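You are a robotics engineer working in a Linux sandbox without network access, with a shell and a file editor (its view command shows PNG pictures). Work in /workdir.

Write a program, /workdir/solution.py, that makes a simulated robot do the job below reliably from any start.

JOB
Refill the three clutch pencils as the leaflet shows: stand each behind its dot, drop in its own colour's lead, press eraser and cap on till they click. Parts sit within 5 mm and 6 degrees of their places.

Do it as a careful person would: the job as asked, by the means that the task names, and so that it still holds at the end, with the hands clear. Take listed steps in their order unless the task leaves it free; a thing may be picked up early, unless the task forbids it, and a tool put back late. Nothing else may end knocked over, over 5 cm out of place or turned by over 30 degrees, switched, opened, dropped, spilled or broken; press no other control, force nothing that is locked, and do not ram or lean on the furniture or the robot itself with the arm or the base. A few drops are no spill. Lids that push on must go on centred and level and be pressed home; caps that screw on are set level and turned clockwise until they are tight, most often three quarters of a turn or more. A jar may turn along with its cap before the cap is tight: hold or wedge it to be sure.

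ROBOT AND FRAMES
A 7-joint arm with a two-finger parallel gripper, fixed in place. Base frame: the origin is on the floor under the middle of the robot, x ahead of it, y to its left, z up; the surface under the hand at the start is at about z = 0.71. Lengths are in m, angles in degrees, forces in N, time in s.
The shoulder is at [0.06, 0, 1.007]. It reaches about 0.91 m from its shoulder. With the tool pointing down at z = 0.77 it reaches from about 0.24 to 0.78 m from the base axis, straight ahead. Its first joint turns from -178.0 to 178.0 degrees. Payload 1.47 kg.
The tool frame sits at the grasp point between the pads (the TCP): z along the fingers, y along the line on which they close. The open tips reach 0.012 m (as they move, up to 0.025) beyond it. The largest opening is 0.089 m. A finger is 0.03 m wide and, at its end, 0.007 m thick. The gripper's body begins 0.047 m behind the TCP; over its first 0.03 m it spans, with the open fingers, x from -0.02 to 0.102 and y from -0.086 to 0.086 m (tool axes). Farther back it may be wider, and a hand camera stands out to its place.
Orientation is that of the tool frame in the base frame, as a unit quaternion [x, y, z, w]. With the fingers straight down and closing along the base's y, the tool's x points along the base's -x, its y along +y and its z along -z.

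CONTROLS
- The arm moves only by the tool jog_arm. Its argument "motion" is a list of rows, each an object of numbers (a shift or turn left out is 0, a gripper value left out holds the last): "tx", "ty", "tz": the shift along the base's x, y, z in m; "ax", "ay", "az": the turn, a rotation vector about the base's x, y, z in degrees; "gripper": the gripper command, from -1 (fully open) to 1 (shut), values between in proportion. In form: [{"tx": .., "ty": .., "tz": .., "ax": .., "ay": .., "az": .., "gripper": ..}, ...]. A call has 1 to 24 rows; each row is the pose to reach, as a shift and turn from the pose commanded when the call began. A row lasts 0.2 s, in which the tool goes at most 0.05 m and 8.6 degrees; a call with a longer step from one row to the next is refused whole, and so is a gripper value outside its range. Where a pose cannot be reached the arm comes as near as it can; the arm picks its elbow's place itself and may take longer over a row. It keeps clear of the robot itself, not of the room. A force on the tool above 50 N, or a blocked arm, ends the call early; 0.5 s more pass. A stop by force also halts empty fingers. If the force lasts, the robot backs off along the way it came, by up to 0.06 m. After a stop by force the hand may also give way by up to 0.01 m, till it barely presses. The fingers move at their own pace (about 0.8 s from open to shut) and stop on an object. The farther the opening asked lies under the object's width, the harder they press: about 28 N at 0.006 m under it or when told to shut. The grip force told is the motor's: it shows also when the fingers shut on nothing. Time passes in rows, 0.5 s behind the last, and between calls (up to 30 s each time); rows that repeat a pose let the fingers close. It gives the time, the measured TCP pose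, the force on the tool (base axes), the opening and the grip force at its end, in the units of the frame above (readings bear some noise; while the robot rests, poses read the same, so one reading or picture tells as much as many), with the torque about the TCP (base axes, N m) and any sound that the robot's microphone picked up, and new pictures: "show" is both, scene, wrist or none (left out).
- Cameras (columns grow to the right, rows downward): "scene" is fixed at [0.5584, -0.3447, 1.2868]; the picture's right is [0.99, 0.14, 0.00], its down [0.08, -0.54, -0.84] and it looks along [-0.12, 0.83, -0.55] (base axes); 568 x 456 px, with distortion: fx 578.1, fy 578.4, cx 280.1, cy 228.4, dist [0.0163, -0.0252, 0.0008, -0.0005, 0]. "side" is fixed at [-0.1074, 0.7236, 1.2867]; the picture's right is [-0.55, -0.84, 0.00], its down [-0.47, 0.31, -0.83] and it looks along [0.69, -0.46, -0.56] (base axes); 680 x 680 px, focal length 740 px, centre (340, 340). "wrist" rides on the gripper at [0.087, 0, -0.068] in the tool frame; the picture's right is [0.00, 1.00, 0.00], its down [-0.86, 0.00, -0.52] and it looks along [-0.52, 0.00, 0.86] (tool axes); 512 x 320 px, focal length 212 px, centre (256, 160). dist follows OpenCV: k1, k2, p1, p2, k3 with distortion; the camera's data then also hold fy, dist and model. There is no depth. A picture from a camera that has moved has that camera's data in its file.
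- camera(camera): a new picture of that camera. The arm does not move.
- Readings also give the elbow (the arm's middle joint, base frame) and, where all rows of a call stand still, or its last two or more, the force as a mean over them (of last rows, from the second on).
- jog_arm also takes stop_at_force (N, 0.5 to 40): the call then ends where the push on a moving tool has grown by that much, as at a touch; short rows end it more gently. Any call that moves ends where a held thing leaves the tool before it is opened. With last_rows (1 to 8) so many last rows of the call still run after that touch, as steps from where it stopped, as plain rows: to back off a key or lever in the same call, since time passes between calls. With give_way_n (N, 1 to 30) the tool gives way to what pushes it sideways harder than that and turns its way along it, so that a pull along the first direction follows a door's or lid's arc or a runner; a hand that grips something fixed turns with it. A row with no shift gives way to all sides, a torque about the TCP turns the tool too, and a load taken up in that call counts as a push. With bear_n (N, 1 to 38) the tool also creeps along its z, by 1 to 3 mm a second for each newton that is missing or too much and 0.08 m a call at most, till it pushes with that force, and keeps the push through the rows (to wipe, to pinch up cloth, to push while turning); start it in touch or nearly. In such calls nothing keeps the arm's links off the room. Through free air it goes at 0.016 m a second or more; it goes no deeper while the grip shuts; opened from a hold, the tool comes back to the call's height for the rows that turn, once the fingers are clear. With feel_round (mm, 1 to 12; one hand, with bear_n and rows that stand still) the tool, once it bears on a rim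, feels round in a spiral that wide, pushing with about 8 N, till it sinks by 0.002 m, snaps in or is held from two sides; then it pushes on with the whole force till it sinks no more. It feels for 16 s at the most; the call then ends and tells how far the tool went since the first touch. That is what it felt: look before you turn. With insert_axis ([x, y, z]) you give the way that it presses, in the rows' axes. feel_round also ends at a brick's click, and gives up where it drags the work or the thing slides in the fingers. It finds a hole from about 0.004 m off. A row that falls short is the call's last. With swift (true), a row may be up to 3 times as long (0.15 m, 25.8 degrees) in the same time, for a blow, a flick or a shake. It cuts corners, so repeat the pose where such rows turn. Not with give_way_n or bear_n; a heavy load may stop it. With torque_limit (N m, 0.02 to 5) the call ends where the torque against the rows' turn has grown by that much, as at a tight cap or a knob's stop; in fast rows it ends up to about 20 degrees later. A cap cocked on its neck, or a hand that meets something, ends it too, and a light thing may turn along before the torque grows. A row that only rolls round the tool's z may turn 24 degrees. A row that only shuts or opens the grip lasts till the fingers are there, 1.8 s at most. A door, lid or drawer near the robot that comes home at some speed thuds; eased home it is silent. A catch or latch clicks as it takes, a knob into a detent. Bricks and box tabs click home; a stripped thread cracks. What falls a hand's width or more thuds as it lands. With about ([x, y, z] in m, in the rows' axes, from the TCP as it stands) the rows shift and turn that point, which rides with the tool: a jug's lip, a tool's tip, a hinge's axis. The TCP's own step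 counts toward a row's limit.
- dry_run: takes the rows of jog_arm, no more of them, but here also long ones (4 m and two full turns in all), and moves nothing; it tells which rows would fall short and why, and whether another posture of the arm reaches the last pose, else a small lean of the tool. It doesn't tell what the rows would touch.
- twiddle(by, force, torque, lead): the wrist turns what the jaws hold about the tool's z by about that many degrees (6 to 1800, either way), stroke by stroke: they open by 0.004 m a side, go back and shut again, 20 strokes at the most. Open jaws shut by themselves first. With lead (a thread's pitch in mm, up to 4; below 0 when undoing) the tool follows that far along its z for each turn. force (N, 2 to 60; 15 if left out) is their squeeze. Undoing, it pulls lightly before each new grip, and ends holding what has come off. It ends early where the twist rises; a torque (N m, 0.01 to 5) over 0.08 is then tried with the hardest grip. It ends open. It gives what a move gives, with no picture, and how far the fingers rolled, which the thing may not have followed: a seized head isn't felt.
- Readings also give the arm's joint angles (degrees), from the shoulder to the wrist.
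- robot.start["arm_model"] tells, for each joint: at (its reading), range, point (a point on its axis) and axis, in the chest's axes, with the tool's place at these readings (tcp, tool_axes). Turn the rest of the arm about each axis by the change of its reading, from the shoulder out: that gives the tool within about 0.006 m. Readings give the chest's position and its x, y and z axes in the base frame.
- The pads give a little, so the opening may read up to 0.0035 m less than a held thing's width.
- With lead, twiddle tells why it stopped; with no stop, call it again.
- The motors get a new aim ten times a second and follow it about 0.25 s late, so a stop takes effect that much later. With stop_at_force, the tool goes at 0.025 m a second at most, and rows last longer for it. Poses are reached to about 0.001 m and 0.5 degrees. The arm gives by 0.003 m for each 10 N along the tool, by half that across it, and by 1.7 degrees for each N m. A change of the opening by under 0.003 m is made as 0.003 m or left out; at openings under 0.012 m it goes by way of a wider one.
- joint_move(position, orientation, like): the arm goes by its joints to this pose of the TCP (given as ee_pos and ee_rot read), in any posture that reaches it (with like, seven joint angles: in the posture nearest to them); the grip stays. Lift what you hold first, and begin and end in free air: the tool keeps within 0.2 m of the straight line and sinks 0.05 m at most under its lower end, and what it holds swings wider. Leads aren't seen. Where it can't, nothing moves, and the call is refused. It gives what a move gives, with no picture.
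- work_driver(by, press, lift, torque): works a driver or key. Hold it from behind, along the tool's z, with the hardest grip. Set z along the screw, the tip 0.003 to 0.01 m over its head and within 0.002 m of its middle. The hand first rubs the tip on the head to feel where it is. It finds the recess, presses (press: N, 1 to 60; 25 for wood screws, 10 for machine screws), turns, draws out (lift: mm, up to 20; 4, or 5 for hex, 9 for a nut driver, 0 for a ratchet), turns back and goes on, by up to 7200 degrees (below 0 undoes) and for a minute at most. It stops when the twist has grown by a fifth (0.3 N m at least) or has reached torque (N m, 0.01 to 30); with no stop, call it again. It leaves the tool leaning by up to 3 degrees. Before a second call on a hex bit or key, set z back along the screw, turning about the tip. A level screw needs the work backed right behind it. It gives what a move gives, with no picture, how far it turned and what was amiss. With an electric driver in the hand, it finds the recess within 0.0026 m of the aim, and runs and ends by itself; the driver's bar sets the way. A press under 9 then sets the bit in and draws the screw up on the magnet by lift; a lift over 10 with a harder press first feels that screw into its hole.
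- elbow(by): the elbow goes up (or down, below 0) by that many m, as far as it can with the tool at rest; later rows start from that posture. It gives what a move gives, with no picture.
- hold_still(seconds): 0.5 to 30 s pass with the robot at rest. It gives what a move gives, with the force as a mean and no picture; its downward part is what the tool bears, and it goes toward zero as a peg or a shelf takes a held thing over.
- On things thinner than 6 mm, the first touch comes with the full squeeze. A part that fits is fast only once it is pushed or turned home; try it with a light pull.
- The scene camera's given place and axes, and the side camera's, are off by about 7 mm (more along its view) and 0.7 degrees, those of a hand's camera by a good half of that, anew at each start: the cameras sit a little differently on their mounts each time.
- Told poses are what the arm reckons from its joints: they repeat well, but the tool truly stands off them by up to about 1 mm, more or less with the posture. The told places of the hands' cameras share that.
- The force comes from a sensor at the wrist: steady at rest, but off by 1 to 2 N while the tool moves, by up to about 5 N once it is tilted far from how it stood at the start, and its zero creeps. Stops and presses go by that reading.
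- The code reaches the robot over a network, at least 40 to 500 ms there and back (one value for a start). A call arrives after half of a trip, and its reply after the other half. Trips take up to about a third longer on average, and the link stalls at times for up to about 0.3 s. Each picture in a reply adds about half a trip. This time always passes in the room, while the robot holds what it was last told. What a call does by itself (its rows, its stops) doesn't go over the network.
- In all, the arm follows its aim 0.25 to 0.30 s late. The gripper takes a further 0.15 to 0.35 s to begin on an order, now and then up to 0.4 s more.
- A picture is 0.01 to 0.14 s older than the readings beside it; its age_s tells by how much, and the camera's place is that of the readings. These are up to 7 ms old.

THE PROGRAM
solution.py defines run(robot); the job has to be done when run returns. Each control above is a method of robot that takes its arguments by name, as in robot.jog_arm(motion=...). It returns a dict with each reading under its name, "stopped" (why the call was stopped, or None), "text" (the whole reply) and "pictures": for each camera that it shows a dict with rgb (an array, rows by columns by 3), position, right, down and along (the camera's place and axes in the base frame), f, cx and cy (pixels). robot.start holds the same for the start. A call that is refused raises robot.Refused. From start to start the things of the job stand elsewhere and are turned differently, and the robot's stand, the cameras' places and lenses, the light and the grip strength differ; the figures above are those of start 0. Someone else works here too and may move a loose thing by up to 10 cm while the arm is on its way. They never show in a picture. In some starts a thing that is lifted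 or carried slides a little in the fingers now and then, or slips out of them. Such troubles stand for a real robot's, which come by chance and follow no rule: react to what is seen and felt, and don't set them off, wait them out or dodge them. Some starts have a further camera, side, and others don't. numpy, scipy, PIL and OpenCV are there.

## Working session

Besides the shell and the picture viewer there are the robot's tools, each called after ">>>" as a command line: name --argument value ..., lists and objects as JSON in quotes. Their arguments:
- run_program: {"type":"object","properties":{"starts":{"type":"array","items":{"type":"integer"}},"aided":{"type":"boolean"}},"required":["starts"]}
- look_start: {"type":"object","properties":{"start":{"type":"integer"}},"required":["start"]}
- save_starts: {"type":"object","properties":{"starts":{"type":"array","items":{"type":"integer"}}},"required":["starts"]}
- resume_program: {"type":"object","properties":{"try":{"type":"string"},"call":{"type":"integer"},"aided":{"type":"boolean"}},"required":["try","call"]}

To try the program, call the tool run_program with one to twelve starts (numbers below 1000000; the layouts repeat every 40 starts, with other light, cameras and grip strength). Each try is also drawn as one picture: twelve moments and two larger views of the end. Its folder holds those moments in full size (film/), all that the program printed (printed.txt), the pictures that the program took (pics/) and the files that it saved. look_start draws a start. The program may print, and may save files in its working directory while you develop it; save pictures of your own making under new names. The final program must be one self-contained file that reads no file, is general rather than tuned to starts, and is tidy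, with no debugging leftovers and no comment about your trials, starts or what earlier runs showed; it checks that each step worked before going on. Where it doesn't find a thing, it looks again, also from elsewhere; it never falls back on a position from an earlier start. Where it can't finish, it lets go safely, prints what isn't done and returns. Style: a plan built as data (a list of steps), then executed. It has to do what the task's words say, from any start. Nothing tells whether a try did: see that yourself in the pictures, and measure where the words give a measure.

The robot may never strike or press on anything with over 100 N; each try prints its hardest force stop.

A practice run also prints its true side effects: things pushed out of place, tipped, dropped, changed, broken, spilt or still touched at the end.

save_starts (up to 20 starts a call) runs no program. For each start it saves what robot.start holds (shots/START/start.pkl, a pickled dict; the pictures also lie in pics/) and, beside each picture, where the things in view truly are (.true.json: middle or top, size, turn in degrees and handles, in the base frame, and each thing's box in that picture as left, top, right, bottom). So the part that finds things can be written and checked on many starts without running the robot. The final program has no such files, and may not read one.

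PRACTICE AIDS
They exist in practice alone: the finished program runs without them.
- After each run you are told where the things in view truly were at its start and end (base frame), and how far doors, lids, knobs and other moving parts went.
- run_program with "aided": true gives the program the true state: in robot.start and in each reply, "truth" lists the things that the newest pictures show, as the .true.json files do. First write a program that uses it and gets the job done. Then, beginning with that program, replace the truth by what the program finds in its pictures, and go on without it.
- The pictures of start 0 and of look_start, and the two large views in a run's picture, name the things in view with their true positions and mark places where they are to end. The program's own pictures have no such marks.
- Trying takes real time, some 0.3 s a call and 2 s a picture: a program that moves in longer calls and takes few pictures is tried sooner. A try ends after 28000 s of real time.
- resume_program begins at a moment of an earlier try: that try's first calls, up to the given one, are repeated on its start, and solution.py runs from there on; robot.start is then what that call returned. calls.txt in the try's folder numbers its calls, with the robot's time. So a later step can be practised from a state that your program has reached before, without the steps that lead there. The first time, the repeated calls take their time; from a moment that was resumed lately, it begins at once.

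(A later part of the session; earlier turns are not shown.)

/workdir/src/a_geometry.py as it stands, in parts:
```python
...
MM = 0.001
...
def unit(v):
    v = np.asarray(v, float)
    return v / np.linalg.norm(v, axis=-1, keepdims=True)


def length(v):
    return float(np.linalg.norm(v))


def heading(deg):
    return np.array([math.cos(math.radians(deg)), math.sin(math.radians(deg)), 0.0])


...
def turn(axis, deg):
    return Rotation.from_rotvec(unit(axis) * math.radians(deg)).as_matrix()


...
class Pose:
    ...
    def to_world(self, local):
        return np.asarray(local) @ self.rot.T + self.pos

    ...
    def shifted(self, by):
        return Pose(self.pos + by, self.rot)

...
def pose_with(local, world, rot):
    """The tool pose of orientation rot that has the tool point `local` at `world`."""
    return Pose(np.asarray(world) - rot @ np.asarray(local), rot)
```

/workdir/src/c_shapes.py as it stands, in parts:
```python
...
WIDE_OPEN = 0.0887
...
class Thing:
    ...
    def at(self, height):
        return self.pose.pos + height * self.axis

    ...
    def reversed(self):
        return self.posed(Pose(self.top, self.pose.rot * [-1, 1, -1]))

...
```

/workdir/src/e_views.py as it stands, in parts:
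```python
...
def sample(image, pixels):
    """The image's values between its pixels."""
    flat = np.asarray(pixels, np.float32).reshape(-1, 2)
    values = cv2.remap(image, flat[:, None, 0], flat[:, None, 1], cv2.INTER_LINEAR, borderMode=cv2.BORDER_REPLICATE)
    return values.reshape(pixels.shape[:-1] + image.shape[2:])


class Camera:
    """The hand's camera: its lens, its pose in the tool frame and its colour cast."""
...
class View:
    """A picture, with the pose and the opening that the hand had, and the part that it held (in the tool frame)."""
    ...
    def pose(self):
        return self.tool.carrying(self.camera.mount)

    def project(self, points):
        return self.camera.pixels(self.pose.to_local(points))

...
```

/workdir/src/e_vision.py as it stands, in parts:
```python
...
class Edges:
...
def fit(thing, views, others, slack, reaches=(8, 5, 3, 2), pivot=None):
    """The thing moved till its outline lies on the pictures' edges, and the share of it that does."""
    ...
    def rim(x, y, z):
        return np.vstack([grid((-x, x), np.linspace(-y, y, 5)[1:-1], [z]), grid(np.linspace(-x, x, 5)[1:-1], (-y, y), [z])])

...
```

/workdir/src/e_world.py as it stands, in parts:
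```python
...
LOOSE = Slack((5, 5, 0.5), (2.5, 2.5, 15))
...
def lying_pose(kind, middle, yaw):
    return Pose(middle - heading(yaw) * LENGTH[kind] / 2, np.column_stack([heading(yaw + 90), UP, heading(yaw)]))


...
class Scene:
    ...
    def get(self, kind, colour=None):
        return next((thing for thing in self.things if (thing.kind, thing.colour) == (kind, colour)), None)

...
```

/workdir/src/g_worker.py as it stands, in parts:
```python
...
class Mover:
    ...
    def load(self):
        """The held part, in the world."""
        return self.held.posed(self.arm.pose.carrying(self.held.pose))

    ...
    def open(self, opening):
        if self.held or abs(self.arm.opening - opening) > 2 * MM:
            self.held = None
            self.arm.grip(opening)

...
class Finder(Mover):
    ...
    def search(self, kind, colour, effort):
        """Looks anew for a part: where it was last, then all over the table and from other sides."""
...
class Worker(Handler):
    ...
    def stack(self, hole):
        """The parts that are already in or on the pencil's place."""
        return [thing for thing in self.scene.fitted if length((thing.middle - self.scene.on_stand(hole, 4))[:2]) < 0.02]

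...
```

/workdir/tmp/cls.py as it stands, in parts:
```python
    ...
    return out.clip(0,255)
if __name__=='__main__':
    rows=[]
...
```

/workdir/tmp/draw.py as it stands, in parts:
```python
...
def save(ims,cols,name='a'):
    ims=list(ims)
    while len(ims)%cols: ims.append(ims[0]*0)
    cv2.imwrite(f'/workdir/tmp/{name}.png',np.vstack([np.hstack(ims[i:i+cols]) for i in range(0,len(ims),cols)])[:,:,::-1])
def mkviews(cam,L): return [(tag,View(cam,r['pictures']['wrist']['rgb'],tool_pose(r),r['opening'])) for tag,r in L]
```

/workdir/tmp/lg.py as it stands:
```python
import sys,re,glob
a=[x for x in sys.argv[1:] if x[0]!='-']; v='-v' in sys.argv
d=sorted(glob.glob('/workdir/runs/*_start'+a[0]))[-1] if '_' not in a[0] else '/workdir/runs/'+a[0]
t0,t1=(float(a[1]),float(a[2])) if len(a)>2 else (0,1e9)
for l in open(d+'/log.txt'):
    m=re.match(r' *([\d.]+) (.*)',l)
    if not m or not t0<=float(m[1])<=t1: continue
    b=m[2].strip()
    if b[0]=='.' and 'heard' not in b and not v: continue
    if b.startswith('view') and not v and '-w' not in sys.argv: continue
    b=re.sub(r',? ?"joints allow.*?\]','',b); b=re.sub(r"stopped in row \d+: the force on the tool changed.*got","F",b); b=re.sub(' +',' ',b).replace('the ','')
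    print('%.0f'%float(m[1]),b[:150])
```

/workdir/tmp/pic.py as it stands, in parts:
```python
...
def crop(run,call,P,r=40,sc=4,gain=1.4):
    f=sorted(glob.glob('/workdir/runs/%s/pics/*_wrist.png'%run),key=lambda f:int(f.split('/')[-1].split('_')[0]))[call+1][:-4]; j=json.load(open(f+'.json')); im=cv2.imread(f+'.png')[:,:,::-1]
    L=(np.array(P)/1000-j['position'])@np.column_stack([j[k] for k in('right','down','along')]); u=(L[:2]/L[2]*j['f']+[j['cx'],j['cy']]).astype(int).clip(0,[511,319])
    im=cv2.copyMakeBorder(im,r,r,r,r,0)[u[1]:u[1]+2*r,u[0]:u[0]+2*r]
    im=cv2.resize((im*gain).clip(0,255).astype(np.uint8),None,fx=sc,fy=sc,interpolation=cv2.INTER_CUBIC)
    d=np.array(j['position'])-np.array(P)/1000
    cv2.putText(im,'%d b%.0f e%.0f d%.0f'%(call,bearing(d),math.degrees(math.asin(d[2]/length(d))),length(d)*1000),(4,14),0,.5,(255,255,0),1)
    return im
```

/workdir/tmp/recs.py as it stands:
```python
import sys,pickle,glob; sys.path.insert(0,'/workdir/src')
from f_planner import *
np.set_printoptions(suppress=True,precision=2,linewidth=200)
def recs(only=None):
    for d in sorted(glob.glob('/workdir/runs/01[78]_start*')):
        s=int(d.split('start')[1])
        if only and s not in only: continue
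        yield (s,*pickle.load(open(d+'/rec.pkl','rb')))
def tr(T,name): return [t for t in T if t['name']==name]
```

View /workdir/tmp/a.png

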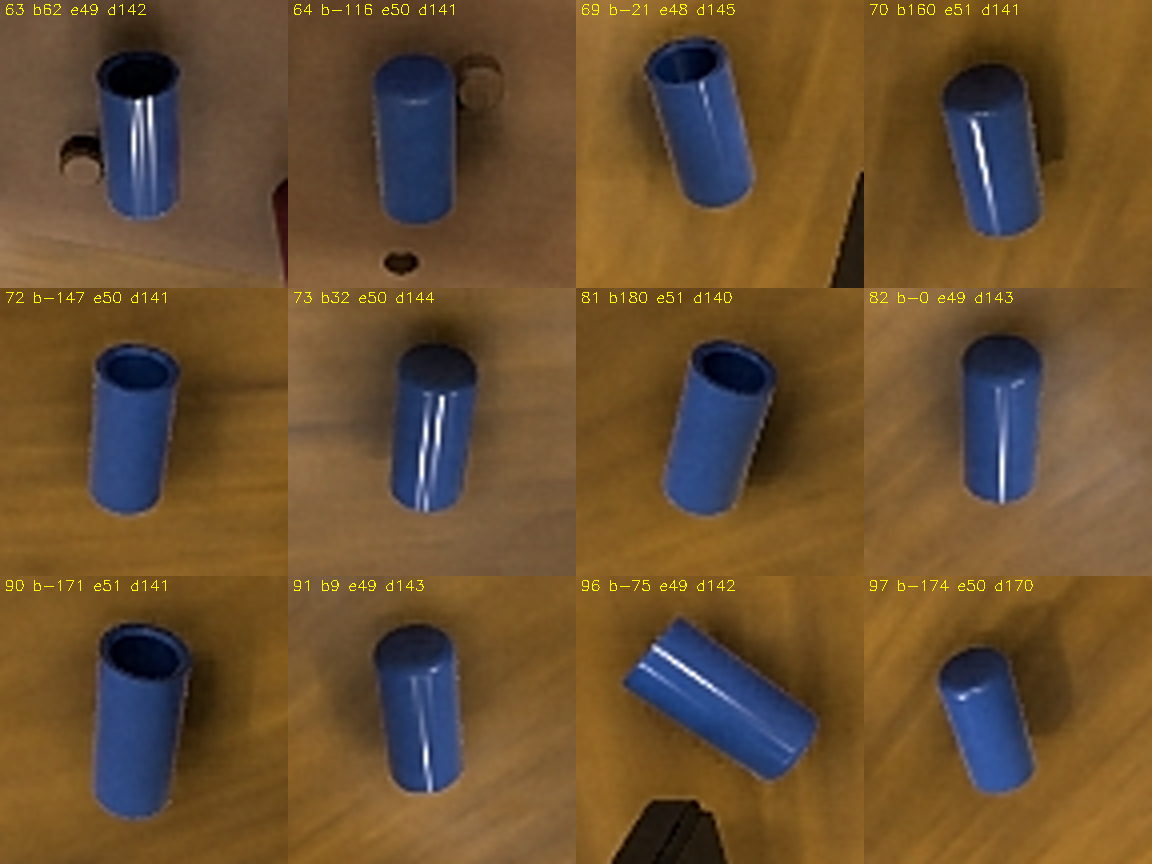

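```bash
cd /workdir && cat tmp/v5.py; python3 - <<'E'
import sys; sys.path.insert(0,'/workdir/tmp')
from recs import *
for s,start,L,T in recs([40,41]):
    print(s,[t for t,_ in L]); print([ (t['name'],np.round(t.get('middle',t.get('top')),3)) for t in T if 'cap' in t['name']])
C=pickle.load(open('tmp/cal.pkl','rb')); print(type(C),list(C)[:20] if isinstance(C,dict) else len(C))
E
grep -h calibrated runs/019*/log.txt; for s in 80 83; do python3 tmp/lg.py $s -w | grep -B2 "examine.*cap" | cut -c1-100; done
```

```text
from draw import *
import time
CAL=pickle.load(open('cal.pkl','rb')); W=pickle.load(open('found.pkl','rb')); ims=[]
for s,st,L,T in recs():
    cam=Camera(st); cam.mount,cam.gains,sp=CAL[s]; V=mkviews(cam,L); S=W[s]; out=[]; t0=time.time()
    for k,kind,nm in (('e','eraser','eraser plug'),('p','cap','push cap')):
        al=[v for t,v in V if t==k]
        for i in range(0,len(al),2):
            vs=al[i:i+2]; C=[t for t in S.things if t.kind==kind and (k=='e' or t.lying)]
            t=min(C,key=lambda t:sum(length(v.project(t.middle)-(256,140))+1000*length(v.pose.pos-t.middle) for v in vs))
            ok=S.examine(t,vs); e=min((t.middle-g['centre'] for g in tr(T,nm)),key=length)*1000
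            out.append('%s%.2f%s'%(k,t.merit,e.round(1))+(' rw%.2f'%right_way(t,vs,S.without(t)) if k=='p' else ''))
            ims.append(cv2.putText(draw(vs[0],[t],3,(t.middle,75)),'%d %.2f'%(s,t.merit),(2,12),0,.4,(255,255,0)))
            if k=='p': cv2.circle(ims[-1],tuple(((vs[0].project(t.pose.pos)-vs[0].project(t.middle))*3+75).astype(int).tolist()),3,(255,255,0),-1)
    print(s,*out,'%.1fs'%(time.time()-t0))
save(ims,10)
41 ['sweep', 'sweep', 'sweep', 'stand', 'stand', 'stand', 'stand', 'stand', 'stand', 'rest', 'rest', 'rest', 'rack', 'rack', 'rack', 'e', 'e', 'e', 'e', 'p', 'p', 'e', 'e']
  52.7 calibrated 0.17 [-2.4 -0.2  4.7] [459.7 354.1 709.8]
  48.6 calibrated 0.13 [ 3.1  2.1 -6.7] [372.6 360.7 710.1]
  58.3 calibrated 0.12 [-4.  -2.6  3.1] [504.3 229.1 709.7]
821 view 60 shoot_from call 370
833 view 61 shoot_from call 375
833 examine blue cap 0.74 [618.8 149.9 727.9] yaw -53 z 0.01 rw 0.09
--
952 view 67 shoot_from call 443
964 view 68 shoot_from call 448
964 examine pink cap 0.87 [653.9 136.9 734.7] yaw -136 z 1.00 rw 0.40
--
1028 view 73 shoot_from call 476
1042 view 74 shoot_from call 481
1042 examine pink cap 0.86 [361.5 279.3 716.6] yaw -92 z 0.00 rw 0.50
--
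1105 view 78 shoot_from call 511
1117 view 79 shoot_from call 516
1117 examine green cap 0.83 [572.1 202.7 728. ] yaw 114 z 0.02 rw 0.03
1093 view 83 shoot_from call 433
1107 view 84 shoot_from call 438
1107 examine blue cap 0.66 [621.5 42.3 734.5] yaw 0 z 1.00 rw 0.40
--
1177 view 88 shoot_from call 468
1191 view 89 shoot_from call 473
1191 examine pink cap 0.85 [656. 13.5 734.6] yaw 51 z 1.00 rw 0.40
--
1262 view 93 shoot_from call 503
1276 view 94 shoot_from call 508
1276 examine green cap 0.81 [597.3 76.5 727.7] yaw -84 z -0.01 rw 0.27
--
1316 view 96 shoot_from call 524
1330 view 97 shoot_from call 529
1330 examine green cap 0.82 [597.5 76.5 728. ] yaw -83 z -0.01 rw 0.25
--
1394 view 99 shoot_from call 552
1407 view 100 shoot_from call 557
1407 examine green cap 0.82 [185.5 542.8 716.6] yaw -103 z 0.04 rw 0.32Traceback (most recent call last):
  File "<stdin>", line 4, in <module>
    return _wrapfunc(a, 'round', decimals=decimals, out=out)
    return _wrapit(obj, method, *args, **kwds)
    result = getattr(arr, method)(*args, **kwds)
TypeError: unsupported operand type(s) for *: 'NoneType' and 'float'
```

```bash
cd /workdir && cat > tmp/capset.py <<'E'
import sys,json,glob,re; sys.path.insert(0,'/workdir/tmp')
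from draw import *
def old_run(run):
    d='/workdir/runs/'+run; fs=sorted(glob.glob(d+'/pics/*_wrist.png'),key=lambda f:int(f.split('/')[-1].split('_')[0]))
    def pic(f):
        j=json.load(open(f[:-3]+'json')); j['rgb']=cv2.imread(f)[:,:,::-1].copy(); return j
    txt=open(d+'/log.txt').read()
    p0=pic(fs[0]); m=re.search(r' p \[(.*?)\]',txt); pos=np.array(m[1].split(),float)/1000
    cam=Camera({'pictures':{'wrist':p0},'ee_pos':pos,'ee_rot':[0,1,0,0]})
    cam.mount=cam.told_mount.shifted(np.array(re.search(r'calibrated \S+ \[(.*?)\]',txt)[1].split(),float)/1000)
    def view(i,op=WIDE_OPEN):
        j=pic(fs[i+1]); P=Pose(np.array(j['position']),Rotation.from_matrix(np.column_stack([j[k] for k in('right','down','along')])).as_matrix())
        R=P.rot@cam.told_mount.rot.T
        return View(cam,j['rgb'],pose_with(cam.told_mount.pos,P.pos,R),op)
    return txt,view
def capset():
    out=[]
    CAL=pickle.load(open('/workdir/tmp/cal.pkl','rb')); W=pickle.load(open('/workdir/tmp/found.pkl','rb'))
    for s,st,L,T in recs():
        cam=Camera(st); cam.mount,cam.gains,sp=CAL[s]; al=[v for t,v in mkviews(cam,L) if t=='p']; S=W[s]
        for i in range(0,len(al),2):
            vs=al[i:i+2]; t=min([t for t in S.things if t.kind=='cap' and t.lying],key=lambda t:sum(length(v.project(t.middle)-(256,140))+1000*length(v.pose.pos-t.middle) for v in vs))
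            t=fit(t,vs,[],LOOSE)[0]; out.append((s,t,vs))
    for run in ('019_start80','019_start81','019_start83'):
        txt,view=old_run(run); last=[]
        for l in txt.splitlines():
            m=re.search(r'view (\d+) shoot',l)
            if m: last.append(int(m[1]))
            m=re.search(r'examine the (\w+) cap \S+ \[(.*?)\] yaw (\S+) z (\S+)',l)
            if m and abs(float(m[4]))<.5:
                vs=[view(i) for i in last[-2:]]; t=Thing('cap',m[1],lying_pose('cap',np.array(m[2].split(),float)/1000,float(m[3])))
                out.append((run[-2:],fit(t,vs,[],LOOSE)[0],vs))
    return out
def face(v,way,n=24,R=8.5):
    g=np.stack(np.meshgrid(*[np.linspace(-R,R,n)]*2),-1)*MM
    return sample(v.rgb,v.project(way.pose.to_world(np.dstack([g[...,0],-g[...,1],0*g[...,0]]))))
if __name__=='__main__':
    ims=[]
    for k,(s,t,vs) in enumerate(capset()):
        for way,nm in((t,'M'),(t.reversed(),'T')):
            for v in vs:
                c=unit(way.middle-v.pose.pos)@way.axis
                if c>.25:
                    im=(face(v,way,96)*1.7).clip(0,255).astype(np.uint8); ims.append(cv2.putText(im,'%d:%s %s %.2f'%(k,s,nm,c),(0,9),0,.33,(255,255,255)))
    save(ims,12); print(len(ims))
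E
cd tmp && python3 capset.py
```

```text
Traceback (most recent call last):
  File "/workdir/tmp/capset.py", line 39, in <module>
    for k,(s,t,vs) in enumerate(capset()):
                                ~~~~~~^^
  File "/workdir/tmp/capset.py", line 25, in capset
    txt,view=old_run(run); last=[]
             ~~~~~~~^^^^^
  File "/workdir/tmp/capset.py", line 8, in old_run
    p0=pic(fs[0]); m=re.search(r' p \[(.*?)\]',txt); pos=np.array(m[1].split(),float)/1000
                                                                  ~^^^
TypeError: 'NoneType' object is not subscriptable
```

View /workdir/tmp/a.png

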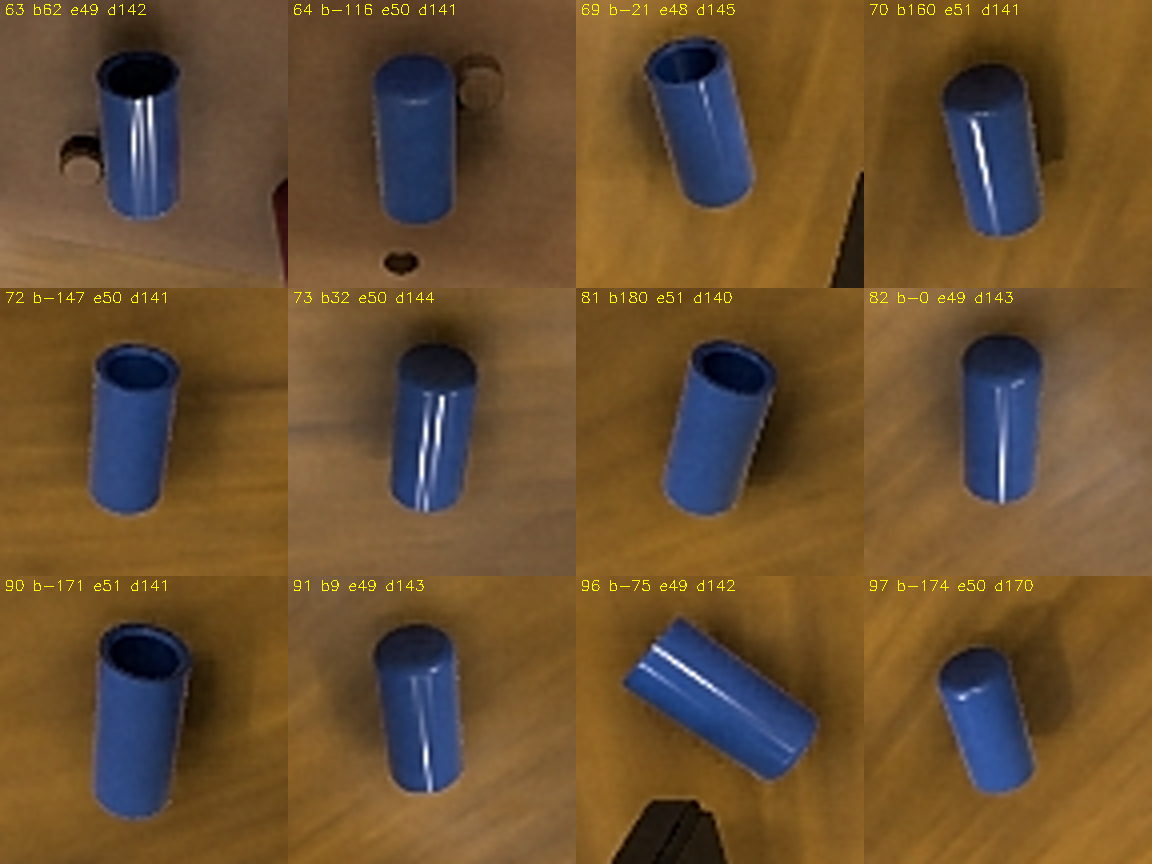

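```bash
cd /workdir/tmp && python3 - <<'E'
import re
s=open('capset.py').read()
s=s.replace("""p0=pic(fs[0]); m=re.search(r' p \\[(.*?)\\]',txt); pos=np.array(m[1].split(),float)/1000
    cam=Camera({'pictures':{'wrist':p0},'ee_pos':pos,'ee_rot':[0,1,0,0]})""","""cam=Camera(pickle.load(open('/workdir/shots/0/start.pkl','rb'))); cam.focal=pic(fs[0])['f']; cam.rays[...,:2]*=211.7/cam.focal""")
open('capset.py','w').write(s)
E
python3 capset.py
```

```text
38
```

View /workdir/tmp/a.png

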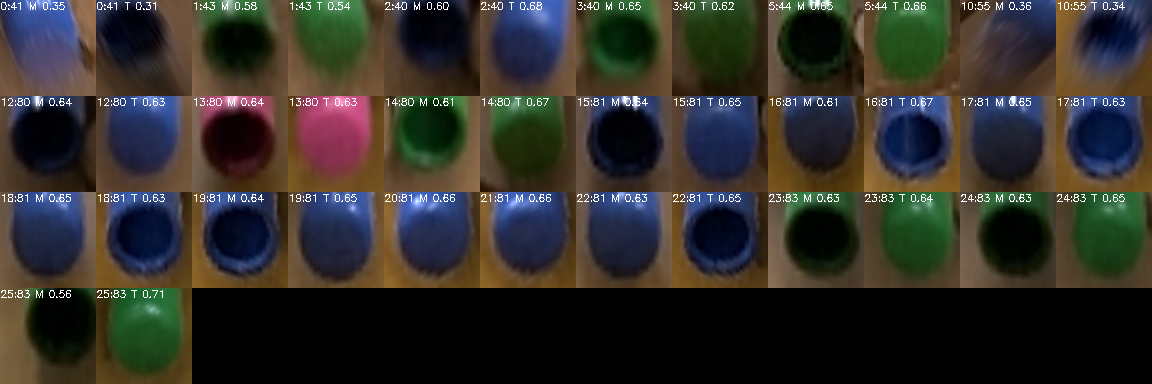

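```bash
cd /workdir/tmp && cat > cap2.py <<'E'
from capset import *
mouthM={1,2,3,5,12,13,14,15,19,23,24,25}; mouthT={0,10,16,17,18,22,20,21}
rows=[]
for k,(s,t,vs) in enumerate(capset()):
    for way,nm in((t,'M'),(t.reversed(),'T')):
        for v in vs:
            c=unit(way.middle-v.pose.pos)@way.axis
            if c>.25:
                ring=lambda r:sample(v.rgb,v.project(way.pose.to_world([heading(a)*r*MM for a in range(0,360,20)])))
                out=unit(np.cross(way.axis,np.cross(v.pose.pos-way.middle,way.axis)))
                body=np.median(sample(v.rgb,v.project(np.array([way.at(h)+turn(way.axis,a)@out*.007 for h in np.linspace(.006,.022,5) for a in(-35,-15,15,35)]))),0)
                inn=np.median(np.vstack([ring(2),ring(3.5)]),0); rim=np.median(ring(6),0)
                sat=lambda c:1-(c.min()+2)/(c.max()+2)
                rows.append(((k in mouthM)==(nm=='M'),k,s,t.colour,'%.2f'%c,'min/body %.2f'%((inn.min()+2)/(body.min()+2)),'max/body %.2f'%(inn.max()/body.max()),'min/rim %.2f'%((inn.min()+2)/(rim.min()+2)),'max/rim %.2f'%(inn.max()/rim.max()),'dsat %.2f'%(sat(inn)-sat(body)),'d%.0f'%(1000*length(v.pose.pos-t.middle))))
for r in sorted(rows): print(*r)
E
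python3 cap2.py
```

```text
False 0 41 blue 0.35 min/body 1.40 max/body 0.70 min/rim 0.94 max/rim 1.20 dsat -0.32 d132
False 1 43 green 0.54 min/body 0.67 max/body 0.63 min/rim 0.66 max/rim 0.94 dsat -0.02 d139
False 2 40 blue 0.68 min/body 0.59 max/body 0.44 min/rim 0.64 max/rim 0.95 dsat -0.11 d142
False 3 40 green 0.62 min/body 0.23 max/body 0.51 min/rim 0.51 max/rim 0.90 dsat 0.29 d142
False 5 44 green 0.66 min/body 0.61 max/body 0.80 min/rim 0.79 max/rim 1.05 dsat 0.11 d145
False 10 55 blue 0.36 min/body 0.96 max/body 0.39 min/rim 1.04 max/rim 0.92 dsat -0.49 d147
False 12 80 blue 0.63 min/body 0.68 max/body 0.45 min/rim 0.61 max/rim 1.00 dsat -0.15 d148
False 13 80 pink 0.63 min/body 0.81 max/body 0.87 min/rim 0.81 max/rim 1.11 dsat 0.03 d148
False 14 80 green 0.67 min/body 0.19 max/body 0.37 min/rim 0.49 max/rim 0.84 dsat 0.26 d148
False 15 81 blue 0.65 min/body 0.69 max/body 0.69 min/rim 0.71 max/rim 1.09 dsat 0.00 d149
False 16 81 blue 0.61 min/body 0.55 max/body 0.26 min/rim 0.78 max/rim 0.76 dsat -0.37 d149
False 17 81 blue 0.65 min/body 0.57 max/body 0.32 min/rim 0.90 max/rim 0.98 dsat -0.28 d151
False 18 81 blue 0.65 min/body 0.61 max/body 0.44 min/rim 0.81 max/rim 1.13 dsat -0.13 d150
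False 19 81 blue 0.65 min/body 0.67 max/body 0.45 min/rim 0.91 max/rim 1.09 dsat -0.16 d151
False 20 81 blue 0.66 min/body 0.62 max/body 0.40 min/rim 0.63 max/rim 1.01 dsat -0.17 d178
False 21 81 blue 0.66 min/body 0.60 max/body 0.40 min/rim 0.59 max/rim 1.02 dsat -0.16 d179
False 22 81 blue 0.63 min/body 0.60 max/body 0.38 min/rim 0.82 max/rim 1.16 dsat -0.18 d149
False 23 83 green 0.64 min/body 0.62 max/body 0.63 min/rim 0.72 max/rim 1.02 dsat 0.01 d147
False 24 83 green 0.65 min/body 0.68 max/body 0.67 min/rim 0.77 max/rim 1.07 dsat 0.00 d147
False 25 83 green 0.71 min/body 0.90 max/body 0.74 min/rim 1.01 max/rim 1.07 dsat -0.07 d149
True 0 41 blue 0.31 min/body 0.33 max/body 0.18 min/rim 0.40 max/rim 0.45 dsat -0.21 d129
True 1 43 green 0.58 min/body 0.09 max/body 0.09 min/rim 0.19 max/rim 0.20 dsat 0.10 d140
True 2 40 blue 0.60 min/body 0.22 max/body 0.20 min/rim 0.48 max/rim 0.90 dsat 0.00 d141
True 3 40 green 0.65 min/body 0.16 max/body 0.30 min/rim 0.32 max/rim 0.61 dsat 0.23 d141
True 5 44 green 0.65 min/body 0.06 max/body 0.06 min/rim 0.38 max/rim 0.28 dsat 0.15 d144
True 10 55 blue 0.34 min/body 0.89 max/body 0.73 min/rim 0.52 max/rim 0.84 dsat -0.09 d146
True 12 80 blue 0.64 min/body 0.08 max/body 0.08 min/rim 0.22 max/rim 0.43 dsat 0.08 d148
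True 13 80 pink 0.64 min/body 0.05 max/body 0.10 min/rim 0.21 max/rim 0.32 dsat 0.23 d148
True 14 80 green 0.61 min/body 0.22 max/body 0.36 min/rim 0.36 max/rim 0.70 dsat 0.19 d147
True 15 81 blue 0.64 min/body 0.09 max/body 0.07 min/rim 0.25 max/rim 0.32 dsat 0.01 d150
True 16 81 blue 0.67 min/body 0.21 max/body 0.48 min/rim 0.21 max/rim 0.93 dsat 0.22 d151
True 17 81 blue 0.63 min/body 0.18 max/body 0.46 min/rim 0.26 max/rim 0.99 dsat 0.23 d149
True 18 81 blue 0.63 min/body 0.13 max/body 0.32 min/rim 0.19 max/rim 0.81 dsat 0.23 d149
True 19 81 blue 0.64 min/body 0.13 max/body 0.26 min/rim 0.20 max/rim 0.63 dsat 0.19 d150
True 22 81 blue 0.65 min/body 0.09 max/body 0.22 min/rim 0.15 max/rim 0.53 dsat 0.22 d149
True 23 83 green 0.63 min/body 0.05 max/body 0.03 min/rim 0.15 max/rim 0.10 dsat 0.07 d147
True 24 83 green 0.63 min/body 0.06 max/body 0.04 min/rim 0.19 max/rim 0.15 dsat 0.11 d148
True 25 83 green 0.56 min/body 0.05 max/body 0.09 min/rim 0.23 max/rim 0.31 dsat 0.32 d148
```

```bash
cd /workdir/tmp && cat > cap2.py <<'E'
from capset import *
mouthM={1,2,3,5,12,13,14,15,19,23,24,25}; mouthT={0,10,16,17,18,22,20,21}
rows=[]
for k,(s,t,vs) in enumerate(capset()):
    for way,nm in((t,'M'),(t.reversed(),'T')):
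        for v in vs:
            c=unit(way.middle-v.pose.pos)@way.axis
            if c>.25:
                ring=lambda r:sample(v.rgb,v.project(way.pose.to_world([heading(a)*r*MM for a in range(0,360,20)])))
                out=unit(np.cross(way.axis,np.cross(v.pose.pos-way.middle,way.axis)))
                body=np.median(sample(v.rgb,v.project(np.array([way.at(h)+turn(way.axis,a)@out*.007 for h in np.linspace(.006,.022,5) for a in(-35,-15,15,35)]))),0)
                inn=np.median(np.vstack([ring(2),ring(3.5)]),0); rim=np.median(ring(6),0)
                ch=1 if t.colour=='pink' else 0
                own={'pink':0,'green':1,'blue':2}[t.colour]
                rr=np.median(np.log((ring(3.8)+3)/(ring(6)+3)),0)
                rows.append(((k in mouthM)==(nm=='M'),k,s,t.colour,'%.2f'%c,'off/body %.2f'%((inn[ch]+2)/(body[ch]+2)),'off/rim %.2f'%((inn[ch]+2)/(rim[ch]+2)),'radial',np.exp(rr),'prod %.2f'%(np.exp(rr).prod()**(1/3)), 'sc %.2f'%(np.log((inn[ch]+2)/(body[ch]+2))+rr.mean()*2)))
for r in sorted(rows): print(*r)
E
python3 cap2.py
```

```text
False 0 41 blue 0.35 off/body 1.45 off/rim 0.98 radial [0.99 0.97 1.13] prod 1.03 sc 0.43
False 1 43 green 0.54 off/body 0.97 off/rim 0.60 radial [0.69 0.89 0.7 ] prod 0.75 sc -0.60
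False 2 40 blue 0.68 off/body 0.59 off/rim 0.64 radial [0.68 0.77 0.96] prod 0.79 sc -0.99
False 3 40 green 0.62 off/body 0.62 off/rim 0.79 radial [0.85 0.96 0.63] prod 0.80 sc -0.93
False 5 44 green 0.66 off/body 0.84 off/rim 0.60 radial [0.6  0.99 0.73] prod 0.76 sc -0.73
False 10 55 blue 0.36 off/body 1.14 off/rim 0.92 radial [0.97 1.   0.98] prod 0.98 sc 0.10
False 12 80 blue 0.63 off/body 0.68 off/rim 0.61 radial [0.62 0.69 1.03] prod 0.76 sc -0.93
False 13 80 pink 0.63 off/body 0.81 off/rim 0.76 radial [1.07 0.76 1.24] prod 1.00 sc -0.21
False 14 80 green 0.67 off/body 0.57 off/rim 0.76 radial [0.7  0.86 0.53] prod 0.68 sc -1.33
False 15 81 blue 0.65 off/body 0.69 off/rim 0.71 radial [0.73 0.86 1.11] prod 0.89 sc -0.61
False 16 81 blue 0.61 off/body 0.60 off/rim 0.63 radial [0.6  0.73 0.89] prod 0.73 sc -1.15
False 17 81 blue 0.65 off/body 0.57 off/rim 0.90 radial [0.89 0.91 1.03] prod 0.94 sc -0.68
False 18 81 blue 0.65 off/body 0.61 off/rim 0.81 radial [0.76 0.9  1.12] prod 0.92 sc -0.67
False 19 81 blue 0.65 off/body 0.67 off/rim 0.91 radial [0.85 0.96 1.09] prod 0.96 sc -0.49
False 20 81 blue 0.66 off/body 0.62 off/rim 0.62 radial [0.68 0.75 1.03] prod 0.81 sc -0.91
False 21 81 blue 0.66 off/body 0.60 off/rim 0.59 radial [0.59 0.69 1.04] prod 0.75 sc -1.08
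False 22 81 blue 0.63 off/body 0.60 off/rim 0.82 radial [0.83 0.9  1.16] prod 0.95 sc -0.61
False 23 83 green 0.64 off/body 0.67 off/rim 0.63 radial [0.71 1.   0.79] prod 0.82 sc -0.78
False 24 83 green 0.65 off/body 0.68 off/rim 0.68 radial [0.68 1.02 0.81] prod 0.83 sc -0.77
False 25 83 green 0.71 off/body 0.90 off/rim 0.76 radial [0.85 1.1  1.17] prod 1.03 sc -0.04
True 0 41 blue 0.31 off/body 0.33 off/rim 0.27 radial [0.69 0.78 1.  ] prod 0.81 sc -1.52
True 1 43 green 0.58 off/body 0.10 off/rim 0.12 radial [0.24 0.44 0.31] prod 0.32 sc -4.55
True 2 40 blue 0.60 off/body 0.22 off/rim 0.38 radial [0.64 0.78 0.97] prod 0.79 sc -1.98
True 3 40 green 0.65 off/body 0.16 off/rim 0.20 radial [0.35 0.7  0.55] prod 0.51 sc -3.16
True 5 44 green 0.65 off/body 0.06 off/rim 0.16 radial [0.54 0.77 0.89] prod 0.72 sc -3.50
True 10 55 blue 0.34 off/body 0.89 off/rim 0.41 radial [0.45 0.65 0.92] prod 0.65 sc -0.98
True 12 80 blue 0.64 off/body 0.08 off/rim 0.20 radial [0.42 0.59 0.69] prod 0.56 sc -3.66
True 13 80 pink 0.64 off/body 0.05 off/rim 0.17 radial [0.5  0.36 0.49] prod 0.44 sc -4.54
True 14 80 green 0.61 off/body 0.22 off/rim 0.24 radial [0.67 0.98 1.06] prod 0.89 sc -1.77
True 15 81 blue 0.64 off/body 0.09 off/rim 0.23 radial [0.37 0.4  0.46] prod 0.41 sc -4.20
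True 16 81 blue 0.67 off/body 0.21 off/rim 0.21 radial [0.22 0.52 0.86] prod 0.46 sc -3.14
True 17 81 blue 0.63 off/body 0.18 off/rim 0.26 radial [0.52 0.8  0.92] prod 0.72 sc -2.39
True 18 81 blue 0.63 off/body 0.13 off/rim 0.19 radial [0.25 0.51 0.79] prod 0.46 sc -3.61
True 19 81 blue 0.64 off/body 0.13 off/rim 0.20 radial [0.23 0.43 0.72] prod 0.42 sc -3.80
True 22 81 blue 0.65 off/body 0.09 off/rim 0.15 radial [0.24 0.32 0.54] prod 0.35 sc -4.48
True 23 83 green 0.63 off/body 0.05 off/rim 0.11 radial [0.24 0.31 0.3 ] prod 0.28 sc -5.53
True 24 83 green 0.63 off/body 0.06 off/rim 0.13 radial [0.26 0.34 0.28] prod 0.29 sc -5.35
True 25 83 green 0.56 off/body 0.09 off/rim 0.18 radial [0.68 0.81 0.77] prod 0.75 sc -2.98
```

```bash
cd /workdir && for s in 80 83; do echo == $s; python3 tmp/lg.py $s | grep -E "STEP|in place|in hand|pencil [0-9]| tap |press [0-9]|heard|released" | cut -c1-110 | sed 's/ cpu.*//' ; done | head -150
```

```text
== 80
0 STEP find things
70 STEP stand middle pencil behind its dot
99 gripped blue pencil 14.00 [-0.2 -0.4 0.5]
117 in hand 0.54 tip [-0.3 -0.1 0.2] lean -0.10 hover 12.00
127 tap 0 0 depth 16.50 off [-0.4 0.2]
132 released at depth 43.81
147 in place? blue pencil 0.72 0.80 [ 0.3 -0.3 0.3]
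147 STEP stand left pencil behind its dot
167 gripped pink pencil 14.50 [ 0.4 0. -0.5]
185 in hand 0.61 tip [-3.1 0.2 0.8] lean -2.12 hover 12.00
193 tap 0 0 depth 9.16 off [-0.4 1.1]
202 tap 1 0 depth 16.73 off [ 0.1 -0.1]
206 released at depth 40.08
222 in place? pink pencil 0.68 0.82 [ 0.6 -0.2 0.2]
222 STEP stand right pencil behind its dot
241 gripped green pencil 13.50 [-0.1 0.8 -0.1]
258 in hand 0.67 tip [-2.6 0.5 1. ] lean -1.99 hover 12.00
268 tap 0 0 depth 16.37 off [ 0.3 -0.9]
272 released at depth 43.50
290 in place? green pencil 0.68 0.72 [0. 0.7 0.3]
290 STEP drop lead into middle pencil
322 in hand 0.89 tip [ 0.8 0.2 -0.6] lean 0.45 hover 12.00
322 pencil 0.40 moved [-1.1 -0. 0.1] top [-0.8 -0.3 82.4]
329 tap 0 0 depth 11.95 off [-0.1 -0.2]
333 released at depth 38.35
336 STEP drop lead into left pencil
370 in hand 0.92 tip [ 0.6 0.2 -0.2] lean 0.36 hover 12.00
370 pencil 0.42 moved [-2.4 0.5 0.2] top [-1.8 0.3 82.4]
377 tap 0 0 depth 12.24 off [0.3 0. ]
381 released at depth 38.04
384 STEP drop lead into right pencil
416 in hand 0.89 tip [1.3 0.1 0.4] lean 0.74 hover 12.00
416 pencil 0.37 moved [-2.2 -0.1 0.1] top [-2.2 0.6 82.4]
423 tap 0 0 depth 11.99 off [0.2 0.7]
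427 released at depth 38.00
431 STEP press an eraser into middle pencil
568 in hand 0.11 tip [-0. 0.7 -0.2] lean -0.08 hover 12.00
568 pencil 0.67 moved [ 0.8 1.3 -0.1] top [ 0. 1. 82.3]
573 tap 0 0 depth -0.03 off [0.1 0.7]
578 tap 1 0 depth -0.01 off [0.1 0.7]
582 tap -1 0 depth 4.96 off [0.3 0. ]
584 press 5 [457.2 379.6 861.2]
586 STEP press an eraser into left pencil
650 in hand 0.17 tip [-0.4 0.1 -2.1] lean -0.28 hover 12.00
650 pencil 0.58 moved [ 2.2 -0.5 -0.3] top [ 0.3 -0.2 82.1]
656 tap 0 0 depth 4.87 off [ 0. -0.4]
659 press 5 [440.1 400.1 874.8]
660 STEP press an eraser into right pencil
799 in hand 0.27 tip [-0.1 -0.5 -1.4] lean -0.17 hover 12.00
799 pencil 0.67 moved [ 1.5 -0.1 -0.9] top [-0.6 0.5 81.6]
806 . 363 {, 'heard': 'snap'} [0. 2.4 1.8]
806 tap 0 0 depth 5.55 off [-0.4 1. ]
807 STEP press cap onto middle pencil
872 in hand 0.38 tip [ 0.1 0. -0.4] lean 0.03 hover 12.00
872 pencil 0.62 moved [ 0. -0.7 -0.7] top [ 0. 0.3 81.6]
877 tap 0 0 depth -9.69 off [0.5 1.1]
881 tap 1 0 depth -9.65 off [2.7 0.8]
885 tap -1 0 depth -9.61 off [2.4 2.9]
889 tap 0 1 depth -9.66 off [4.1 2. ]
893 tap 0 -1 depth -9.79 off [3. 1.6]
897 tap 2 0 depth -9.61 off [5.7 0.7]
901 tap -2 0 depth -9.63 off [3.3 3.8]
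915 in hand 0.51 tip [ 1. -0.2 1.1] lean 2.34 hover 20.00
915 pencil 0.70 moved [ 2. -0.4 -0.3] top [ 2. -0.1 81.3]
920 tap 0 0 depth -11.11 off [-0.5 0.6]
924 tap 1 0 depth -10.88 off [-0.5 3.7]
928 tap -1 0 depth -10.85 off [3. 2.8]
932 tap 0 1 depth 6.53 off [ 0.3 -0.2]
935 press 5 [478. 336.2 857.1]
937 press 10 [477.2 337.4 855.6]
938 STEP press cap onto left pencil
992 . 462 {'stopped': 'held thing left tool; commanded pose is now measured one', 'heard': 'thud, thud'} [0.3 
992 STEP press cap onto left pencil
1080 in hand 0.59 tip [4.2 0.5 0.4] lean 5.30 hover 12.00
1080 pencil 0.69 moved [-0.1 -1.3 -0.1] top [ 0.3 -1.5 82. ]
1086 tap 0 0 depth 6.29 off [ 0.5 -0.4]
1089 press 5 [428.3 418.2 864.9]
1092 press 10 [428.6 418.8 863.5]
1093 STEP press cap onto right pencil
1157 in hand 0.49 tip [-0.3 0.2 -2.3] lean -0.86 hover 12.00
1157 pencil 0.00 moved [0. 0. 0.] top [-0.6 0.5 81.6]
1163 tap 0 0 depth 6.69 off [ 1. -0.2]
1166 press 5 [495.9 296.2 873.6]
1169 press 10 [495.9 296.6 872. ]
== 83
0 STEP find things
79 STEP stand middle pencil behind its dot
109 gripped blue pencil 13.90 [-0. 0. 0.]
128 in hand 0.56 tip [-0.8 -0.1 0. ] lean -0.31 hover 12.00
138 tap 0 0 depth 17.44 off [0. 1.]
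143 released at depth 43.40
160 in place? blue pencil 0.70 0.79 [ 0.1 -0.5 0.1]
160 STEP stand left pencil behind its dot
182 gripped pink pencil 13.90 [ 0.2 -0.1 0.9]
201 in hand 0.49 tip [-1.1 -0.1 0.1] lean -0.97 hover 12.00
211 tap 0 0 depth 16.29 off [-0.6 -0.3]
216 released at depth 44.09
234 in place? pink pencil 0.68 0.82 [-0.1 -1. 0.1]
234 STEP stand right pencil behind its dot
255 gripped green pencil 14.30 [ 0.4 -0. -0.1]
274 in hand 0.57 tip [-2. 0.1 0.1] lean -1.35 hover 12.00
285 tap 0 0 depth 16.41 off [0.3 0.3]
290 released at depth 43.65
307 in place? green pencil 0.71 0.78 [-0. -0.5 0.4]
307 STEP drop lead into middle pencil
343 in hand 0.78 tip [ 1. 0.1 -0.5] lean 0.42 hover 12.00
343 pencil 0.40 moved [-0.4 -0.4 0.1] top [-0.3 -1. 82.1]
351 tap 0 0 depth 11.78 off [0.9 0.3]
355 released at depth 38.88
359 STEP drop lead into left pencil
395 in hand 0.81 tip [ 0.8 0.1 -0.8] lean 0.32 hover 12.00
395 pencil 0.28 moved [ 0.1 -3.2 0.1] top [ 0.1 -4.2 82.1]
402 tap 0 0 depth 1.21 off [0.1 0.2]
408 tap 1 0 depth 11.40 off [ 0.5 -0.1]
412 released at depth 38.50
416 STEP drop lead into right pencil
452 in hand 0.77 tip [ 1.2 0.1 -0.4] lean 0.58 hover 12.00
452 pencil 0.40 moved [-0.9 0.1 0. ] top [-0.9 -0.5 82.4]
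460 tap 0 0 depth 12.88 off [0.3 0.2]
463 released at depth 37.28
468 STEP press an eraser into middle pencil
539 in hand 0.10 tip [-0.9 0.7 -3.6] lean -0.99 hover 12.00
539 pencil 0.55 moved [ 0.4 0.2 -0.2] top [ 0.1 -0.7 81.9]
546 tap 0 0 depth 3.92 off [-0.2 0.1]
548 press 5 [504.4 233.3 880.5]
551 press 10 [504.2 233.9 880.4]
555 . 233 {, 'heard': 'snap'} [ 0.2 -0.9 13.8]
555 press 17 [506.7 234.4 874.1]
557 STEP press an eraser into left pencil
626 in hand 0.06 tip [-0.4 0.3 0.4] lean -1.07 hover 12.00
626 pencil 0.57 moved [-1.2 3.1 0.1] top [-1.1 -1.1 82.3]
633 tap 0 0 depth 5.31 off [ 1. -0.7]
635 press 5 [453.7 229.5 874.4]
636 STEP press an eraser into right pencil
769 STEP press an eraser into right pencil
1001 STEP press an eraser into right pencil
1071 in hand 0.09 tip [-0.2 1.2 0.5] lean 0.11 hover 12.00
1071 pencil 0.55 moved [ 1.4 -0.7 -0.9] top [ 0.5 -1.1 81.5]
1078 tap 0 0 depth 4.35 off [0.4 0.4]
1079 STEP press cap onto middle pencil
1149 in hand 0.63 tip [ 2.3 0.2 -1.9] lean 2.92 hover 12.00
1149 pencil 0.51 moved [ 0.3 0.5 -0.1] top [ 0.4 -0.3 81.8]
1156 tap 0 0 depth 7.05 off [ 0.4 -0.8]
1159 press 5 [498.6 231.2 869.7]
1162 press 10 [498.7 231.3 868.3]
1163 STEP press cap onto left pencil
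1232 in hand 0.71 tip [ 1.7 0.2 -2.2] lean 1.97 hover 12.00
1232 pencil 0.36 moved [ 0.3 -3.6 0. ] top [-0.8 -4.6 82.3]
1239 tap 0 0 depth 8.26 off [-0.3 -0.3]
```

```bash
cd /workdir && f(){ python3 tmp/lg.py $1 $2 $3 -v | cut -c1-190; echo; }; f 81 878 885; f 81 1371 1376; f 81 1679 1686; f 80 985 993; python3 tmp/lg.py 83 1329 1370 | cut -c1-190; grep -n "" runs/019_start81/calls.txt | sed -n '419,423p' | cut -c1-260
```

```text
879 . 420 {'mean force': [-1.0, -0.14, -0.1]} [-1.1 -0.1 -0.1]
879 gripped blue cap 27.90 [-0.4 -0.3 0. ]
880 . 421 {} [-1.1 0.2 -0.1]
882 . 422 {} [-1.1 -0.1 -0.3]
882 park at [618.1 8.3 735.8]
884 . 423 {'stopped': 'held thing left tool; commanded pose is now measured one', 'heard': 'thud'} [-1.2 -0.1 0. ]
884 TROUBLE blue cap slipped out of fingers
884 STEP press cap onto middle pencil cpu 32
884 search cap blue 0

1372 . 717 {'mean force': [-1.16, 0.55, 0.37]} [-1.1 0.7 0.4]
1372 gripped blue cap 13.70 [ 0.2 -0.5 -0.5]
1374 . 718 {} [-1. 0.5 -0.1]
1375 . 719 {'stopped': 'stopped in row 5: held thing left tool; commanded pose is now measured one', 'stopped in row 5': 'held thing left tool; commanded p
1375 TROUBLE blue cap slipped out of fingers

1680 . 854 {'mean force': [-0.56, 0.59, -0.16], 'stops so far': '1, hardest at 52 N'} [-0.7 0.6 -0.2]
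1680 gripped pink cap 14.10 [-0.4 0.1 0.5]
1681 . 855 {, 'stops so far': '1, hardest at 52 N'} [-0.7 0.6 -0.4]
1683 . 856 {, 'stops so far': '1, hardest at 52 N'} [-0.7 0.5 0.1]
1683 setting [ 70. -3. -9. 130. -20. 46. 74.] side 0
1685 . 857 {'stopped': 'held thing left tool; commanded pose is now measured one', 'heard': 'thud', 'stops so far': '1, hardest at 52 N'} [-0.9 1.9 -0.4]
1685 TROUBLE pink cap slipped out of fingers
1685 STEP press cap onto left pencil cpu 48
1685 search cap pink 0

985 . 458 {} [0.2 0.9 0.8]
987 . 459 {'mean force': [0.22, 1.02, 0.79]} [0.1 1. 0.7]
987 gripped pink cap 13.20 [0.4 0.7 0.4]
988 . 460 {} [0.2 1.2 0.8]
990 . 461 {} [0.3 1. 0.9]
990 setting [ 49. 11. 2. 115. -17. 46. 62.] side 0
992 . 462 {'stopped': 'held thing left tool; commanded pose is now measured one', 'heard': 'thud, thud'} [0.3 1.2 0.9]
992 TROUBLE pink cap slipped out of fingers
992 STEP press cap onto left pencil cpu 32
992 search cap pink 0

1330 examine green cap 0.82 [597.5 76.5 728. ] yaw -83 z -0.01 rw 0.25
1330 grasp green cap spare lean 180 42.07 [ 6. 18. 2. 103. -1. 59. 2.]
1348 last look 0.74 0.78 [-0.3 -0.2 -0.2] -1.08
1356 gripped green cap 27.90 [-0.6 -0.5 0.1]
1360 park at [194.1 540.1 735.6]
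419:419 876.8 s jog_arm
420:420 878.7 s jog_arm
421:421 880.1 s jog_arm
422:422 881.7 s jog_arm
423:423 884.3 s joint_move
```

```bash
cd /workdir && for s in 80 81 83; do python3 tmp/lg.py $s -w | grep -E "STEP|aim" | awk '/STEP/{st=$3" "$4" "$5} /aim/{printf "%s:%s ", st, $3}' | sed 's/press an eraser/E/g; s/press cap onto/C/g; s/drop lead into/L/g; s/stand [a-z]* pencil/P/g'; echo; done
python3 - <<'E'
import sys,glob,cv2,numpy as np
sys.path.insert(0,'/workdir/tmp')
import subprocess,re
ims=[]
for s in (80,81,83):
    t=subprocess.run(['python3','tmp/lg.py',str(s),'-w'],capture_output=True,text=True).stdout; st=''; k=0
    fs=sorted(glob.glob('runs/019_start%d/pics/*_wrist.png'%s),key=lambda f:int(f.split('/')[-1].split('_')[0]))
    for l in t.splitlines():
        if 'STEP' in l: st=l
        m=re.search(r'view (\d+) aim',l)
        if m and 'eraser' in st:
            k+=1
            if k%2: 
                im=cv2.imread(fs[int(m[1])+1])[130:260,206:336]; ims.append(cv2.putText(cv2.resize((im*1.3).clip(0,255).astype(np.uint8),None,fx=2.4,fy=2.4,interpolation=cv2.INTER_CUBIC),'%d %s'%(s,m[1]),(3,12),0,.5,(0,255,255)))
while len(ims)%4: ims.append(ims[0]*0)
cv2.imwrite('tmp/a.png',np.vstack([np.hstack(ims[i:i+4]) for i in range(0,len(ims),4)]))
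E
```

```text
P:13 P:14 P:18 P:19 P:23 P:24 L:28 L:29 L:32 L:33 L:36 L:37 E:45 E:46 E:50 E:51 E:58 E:59 C:63 C:64 C:65 C:66 C:76 C:77 C:81 C:82 
P:13 P:14 P:18 P:19 P:23 P:24 L:28 L:29 L:32 L:33 L:36 L:37 E:42 E:43 E:50 E:51 E:61 E:62 C:75 C:76 C:77 C:78 C:79 C:80 C:84 C:85 C:86 C:87 C:88 C:89 C:104 C:105 C:115 C:116 C:120 C:121 
P:13 P:14 P:18 P:19 P:23 P:24 L:28 L:29 L:32 L:33 L:36 L:37 E:42 E:43 E:47 E:48 E:81 E:82 C:86 C:87 C:91 C:92 C:102 C:103 
```

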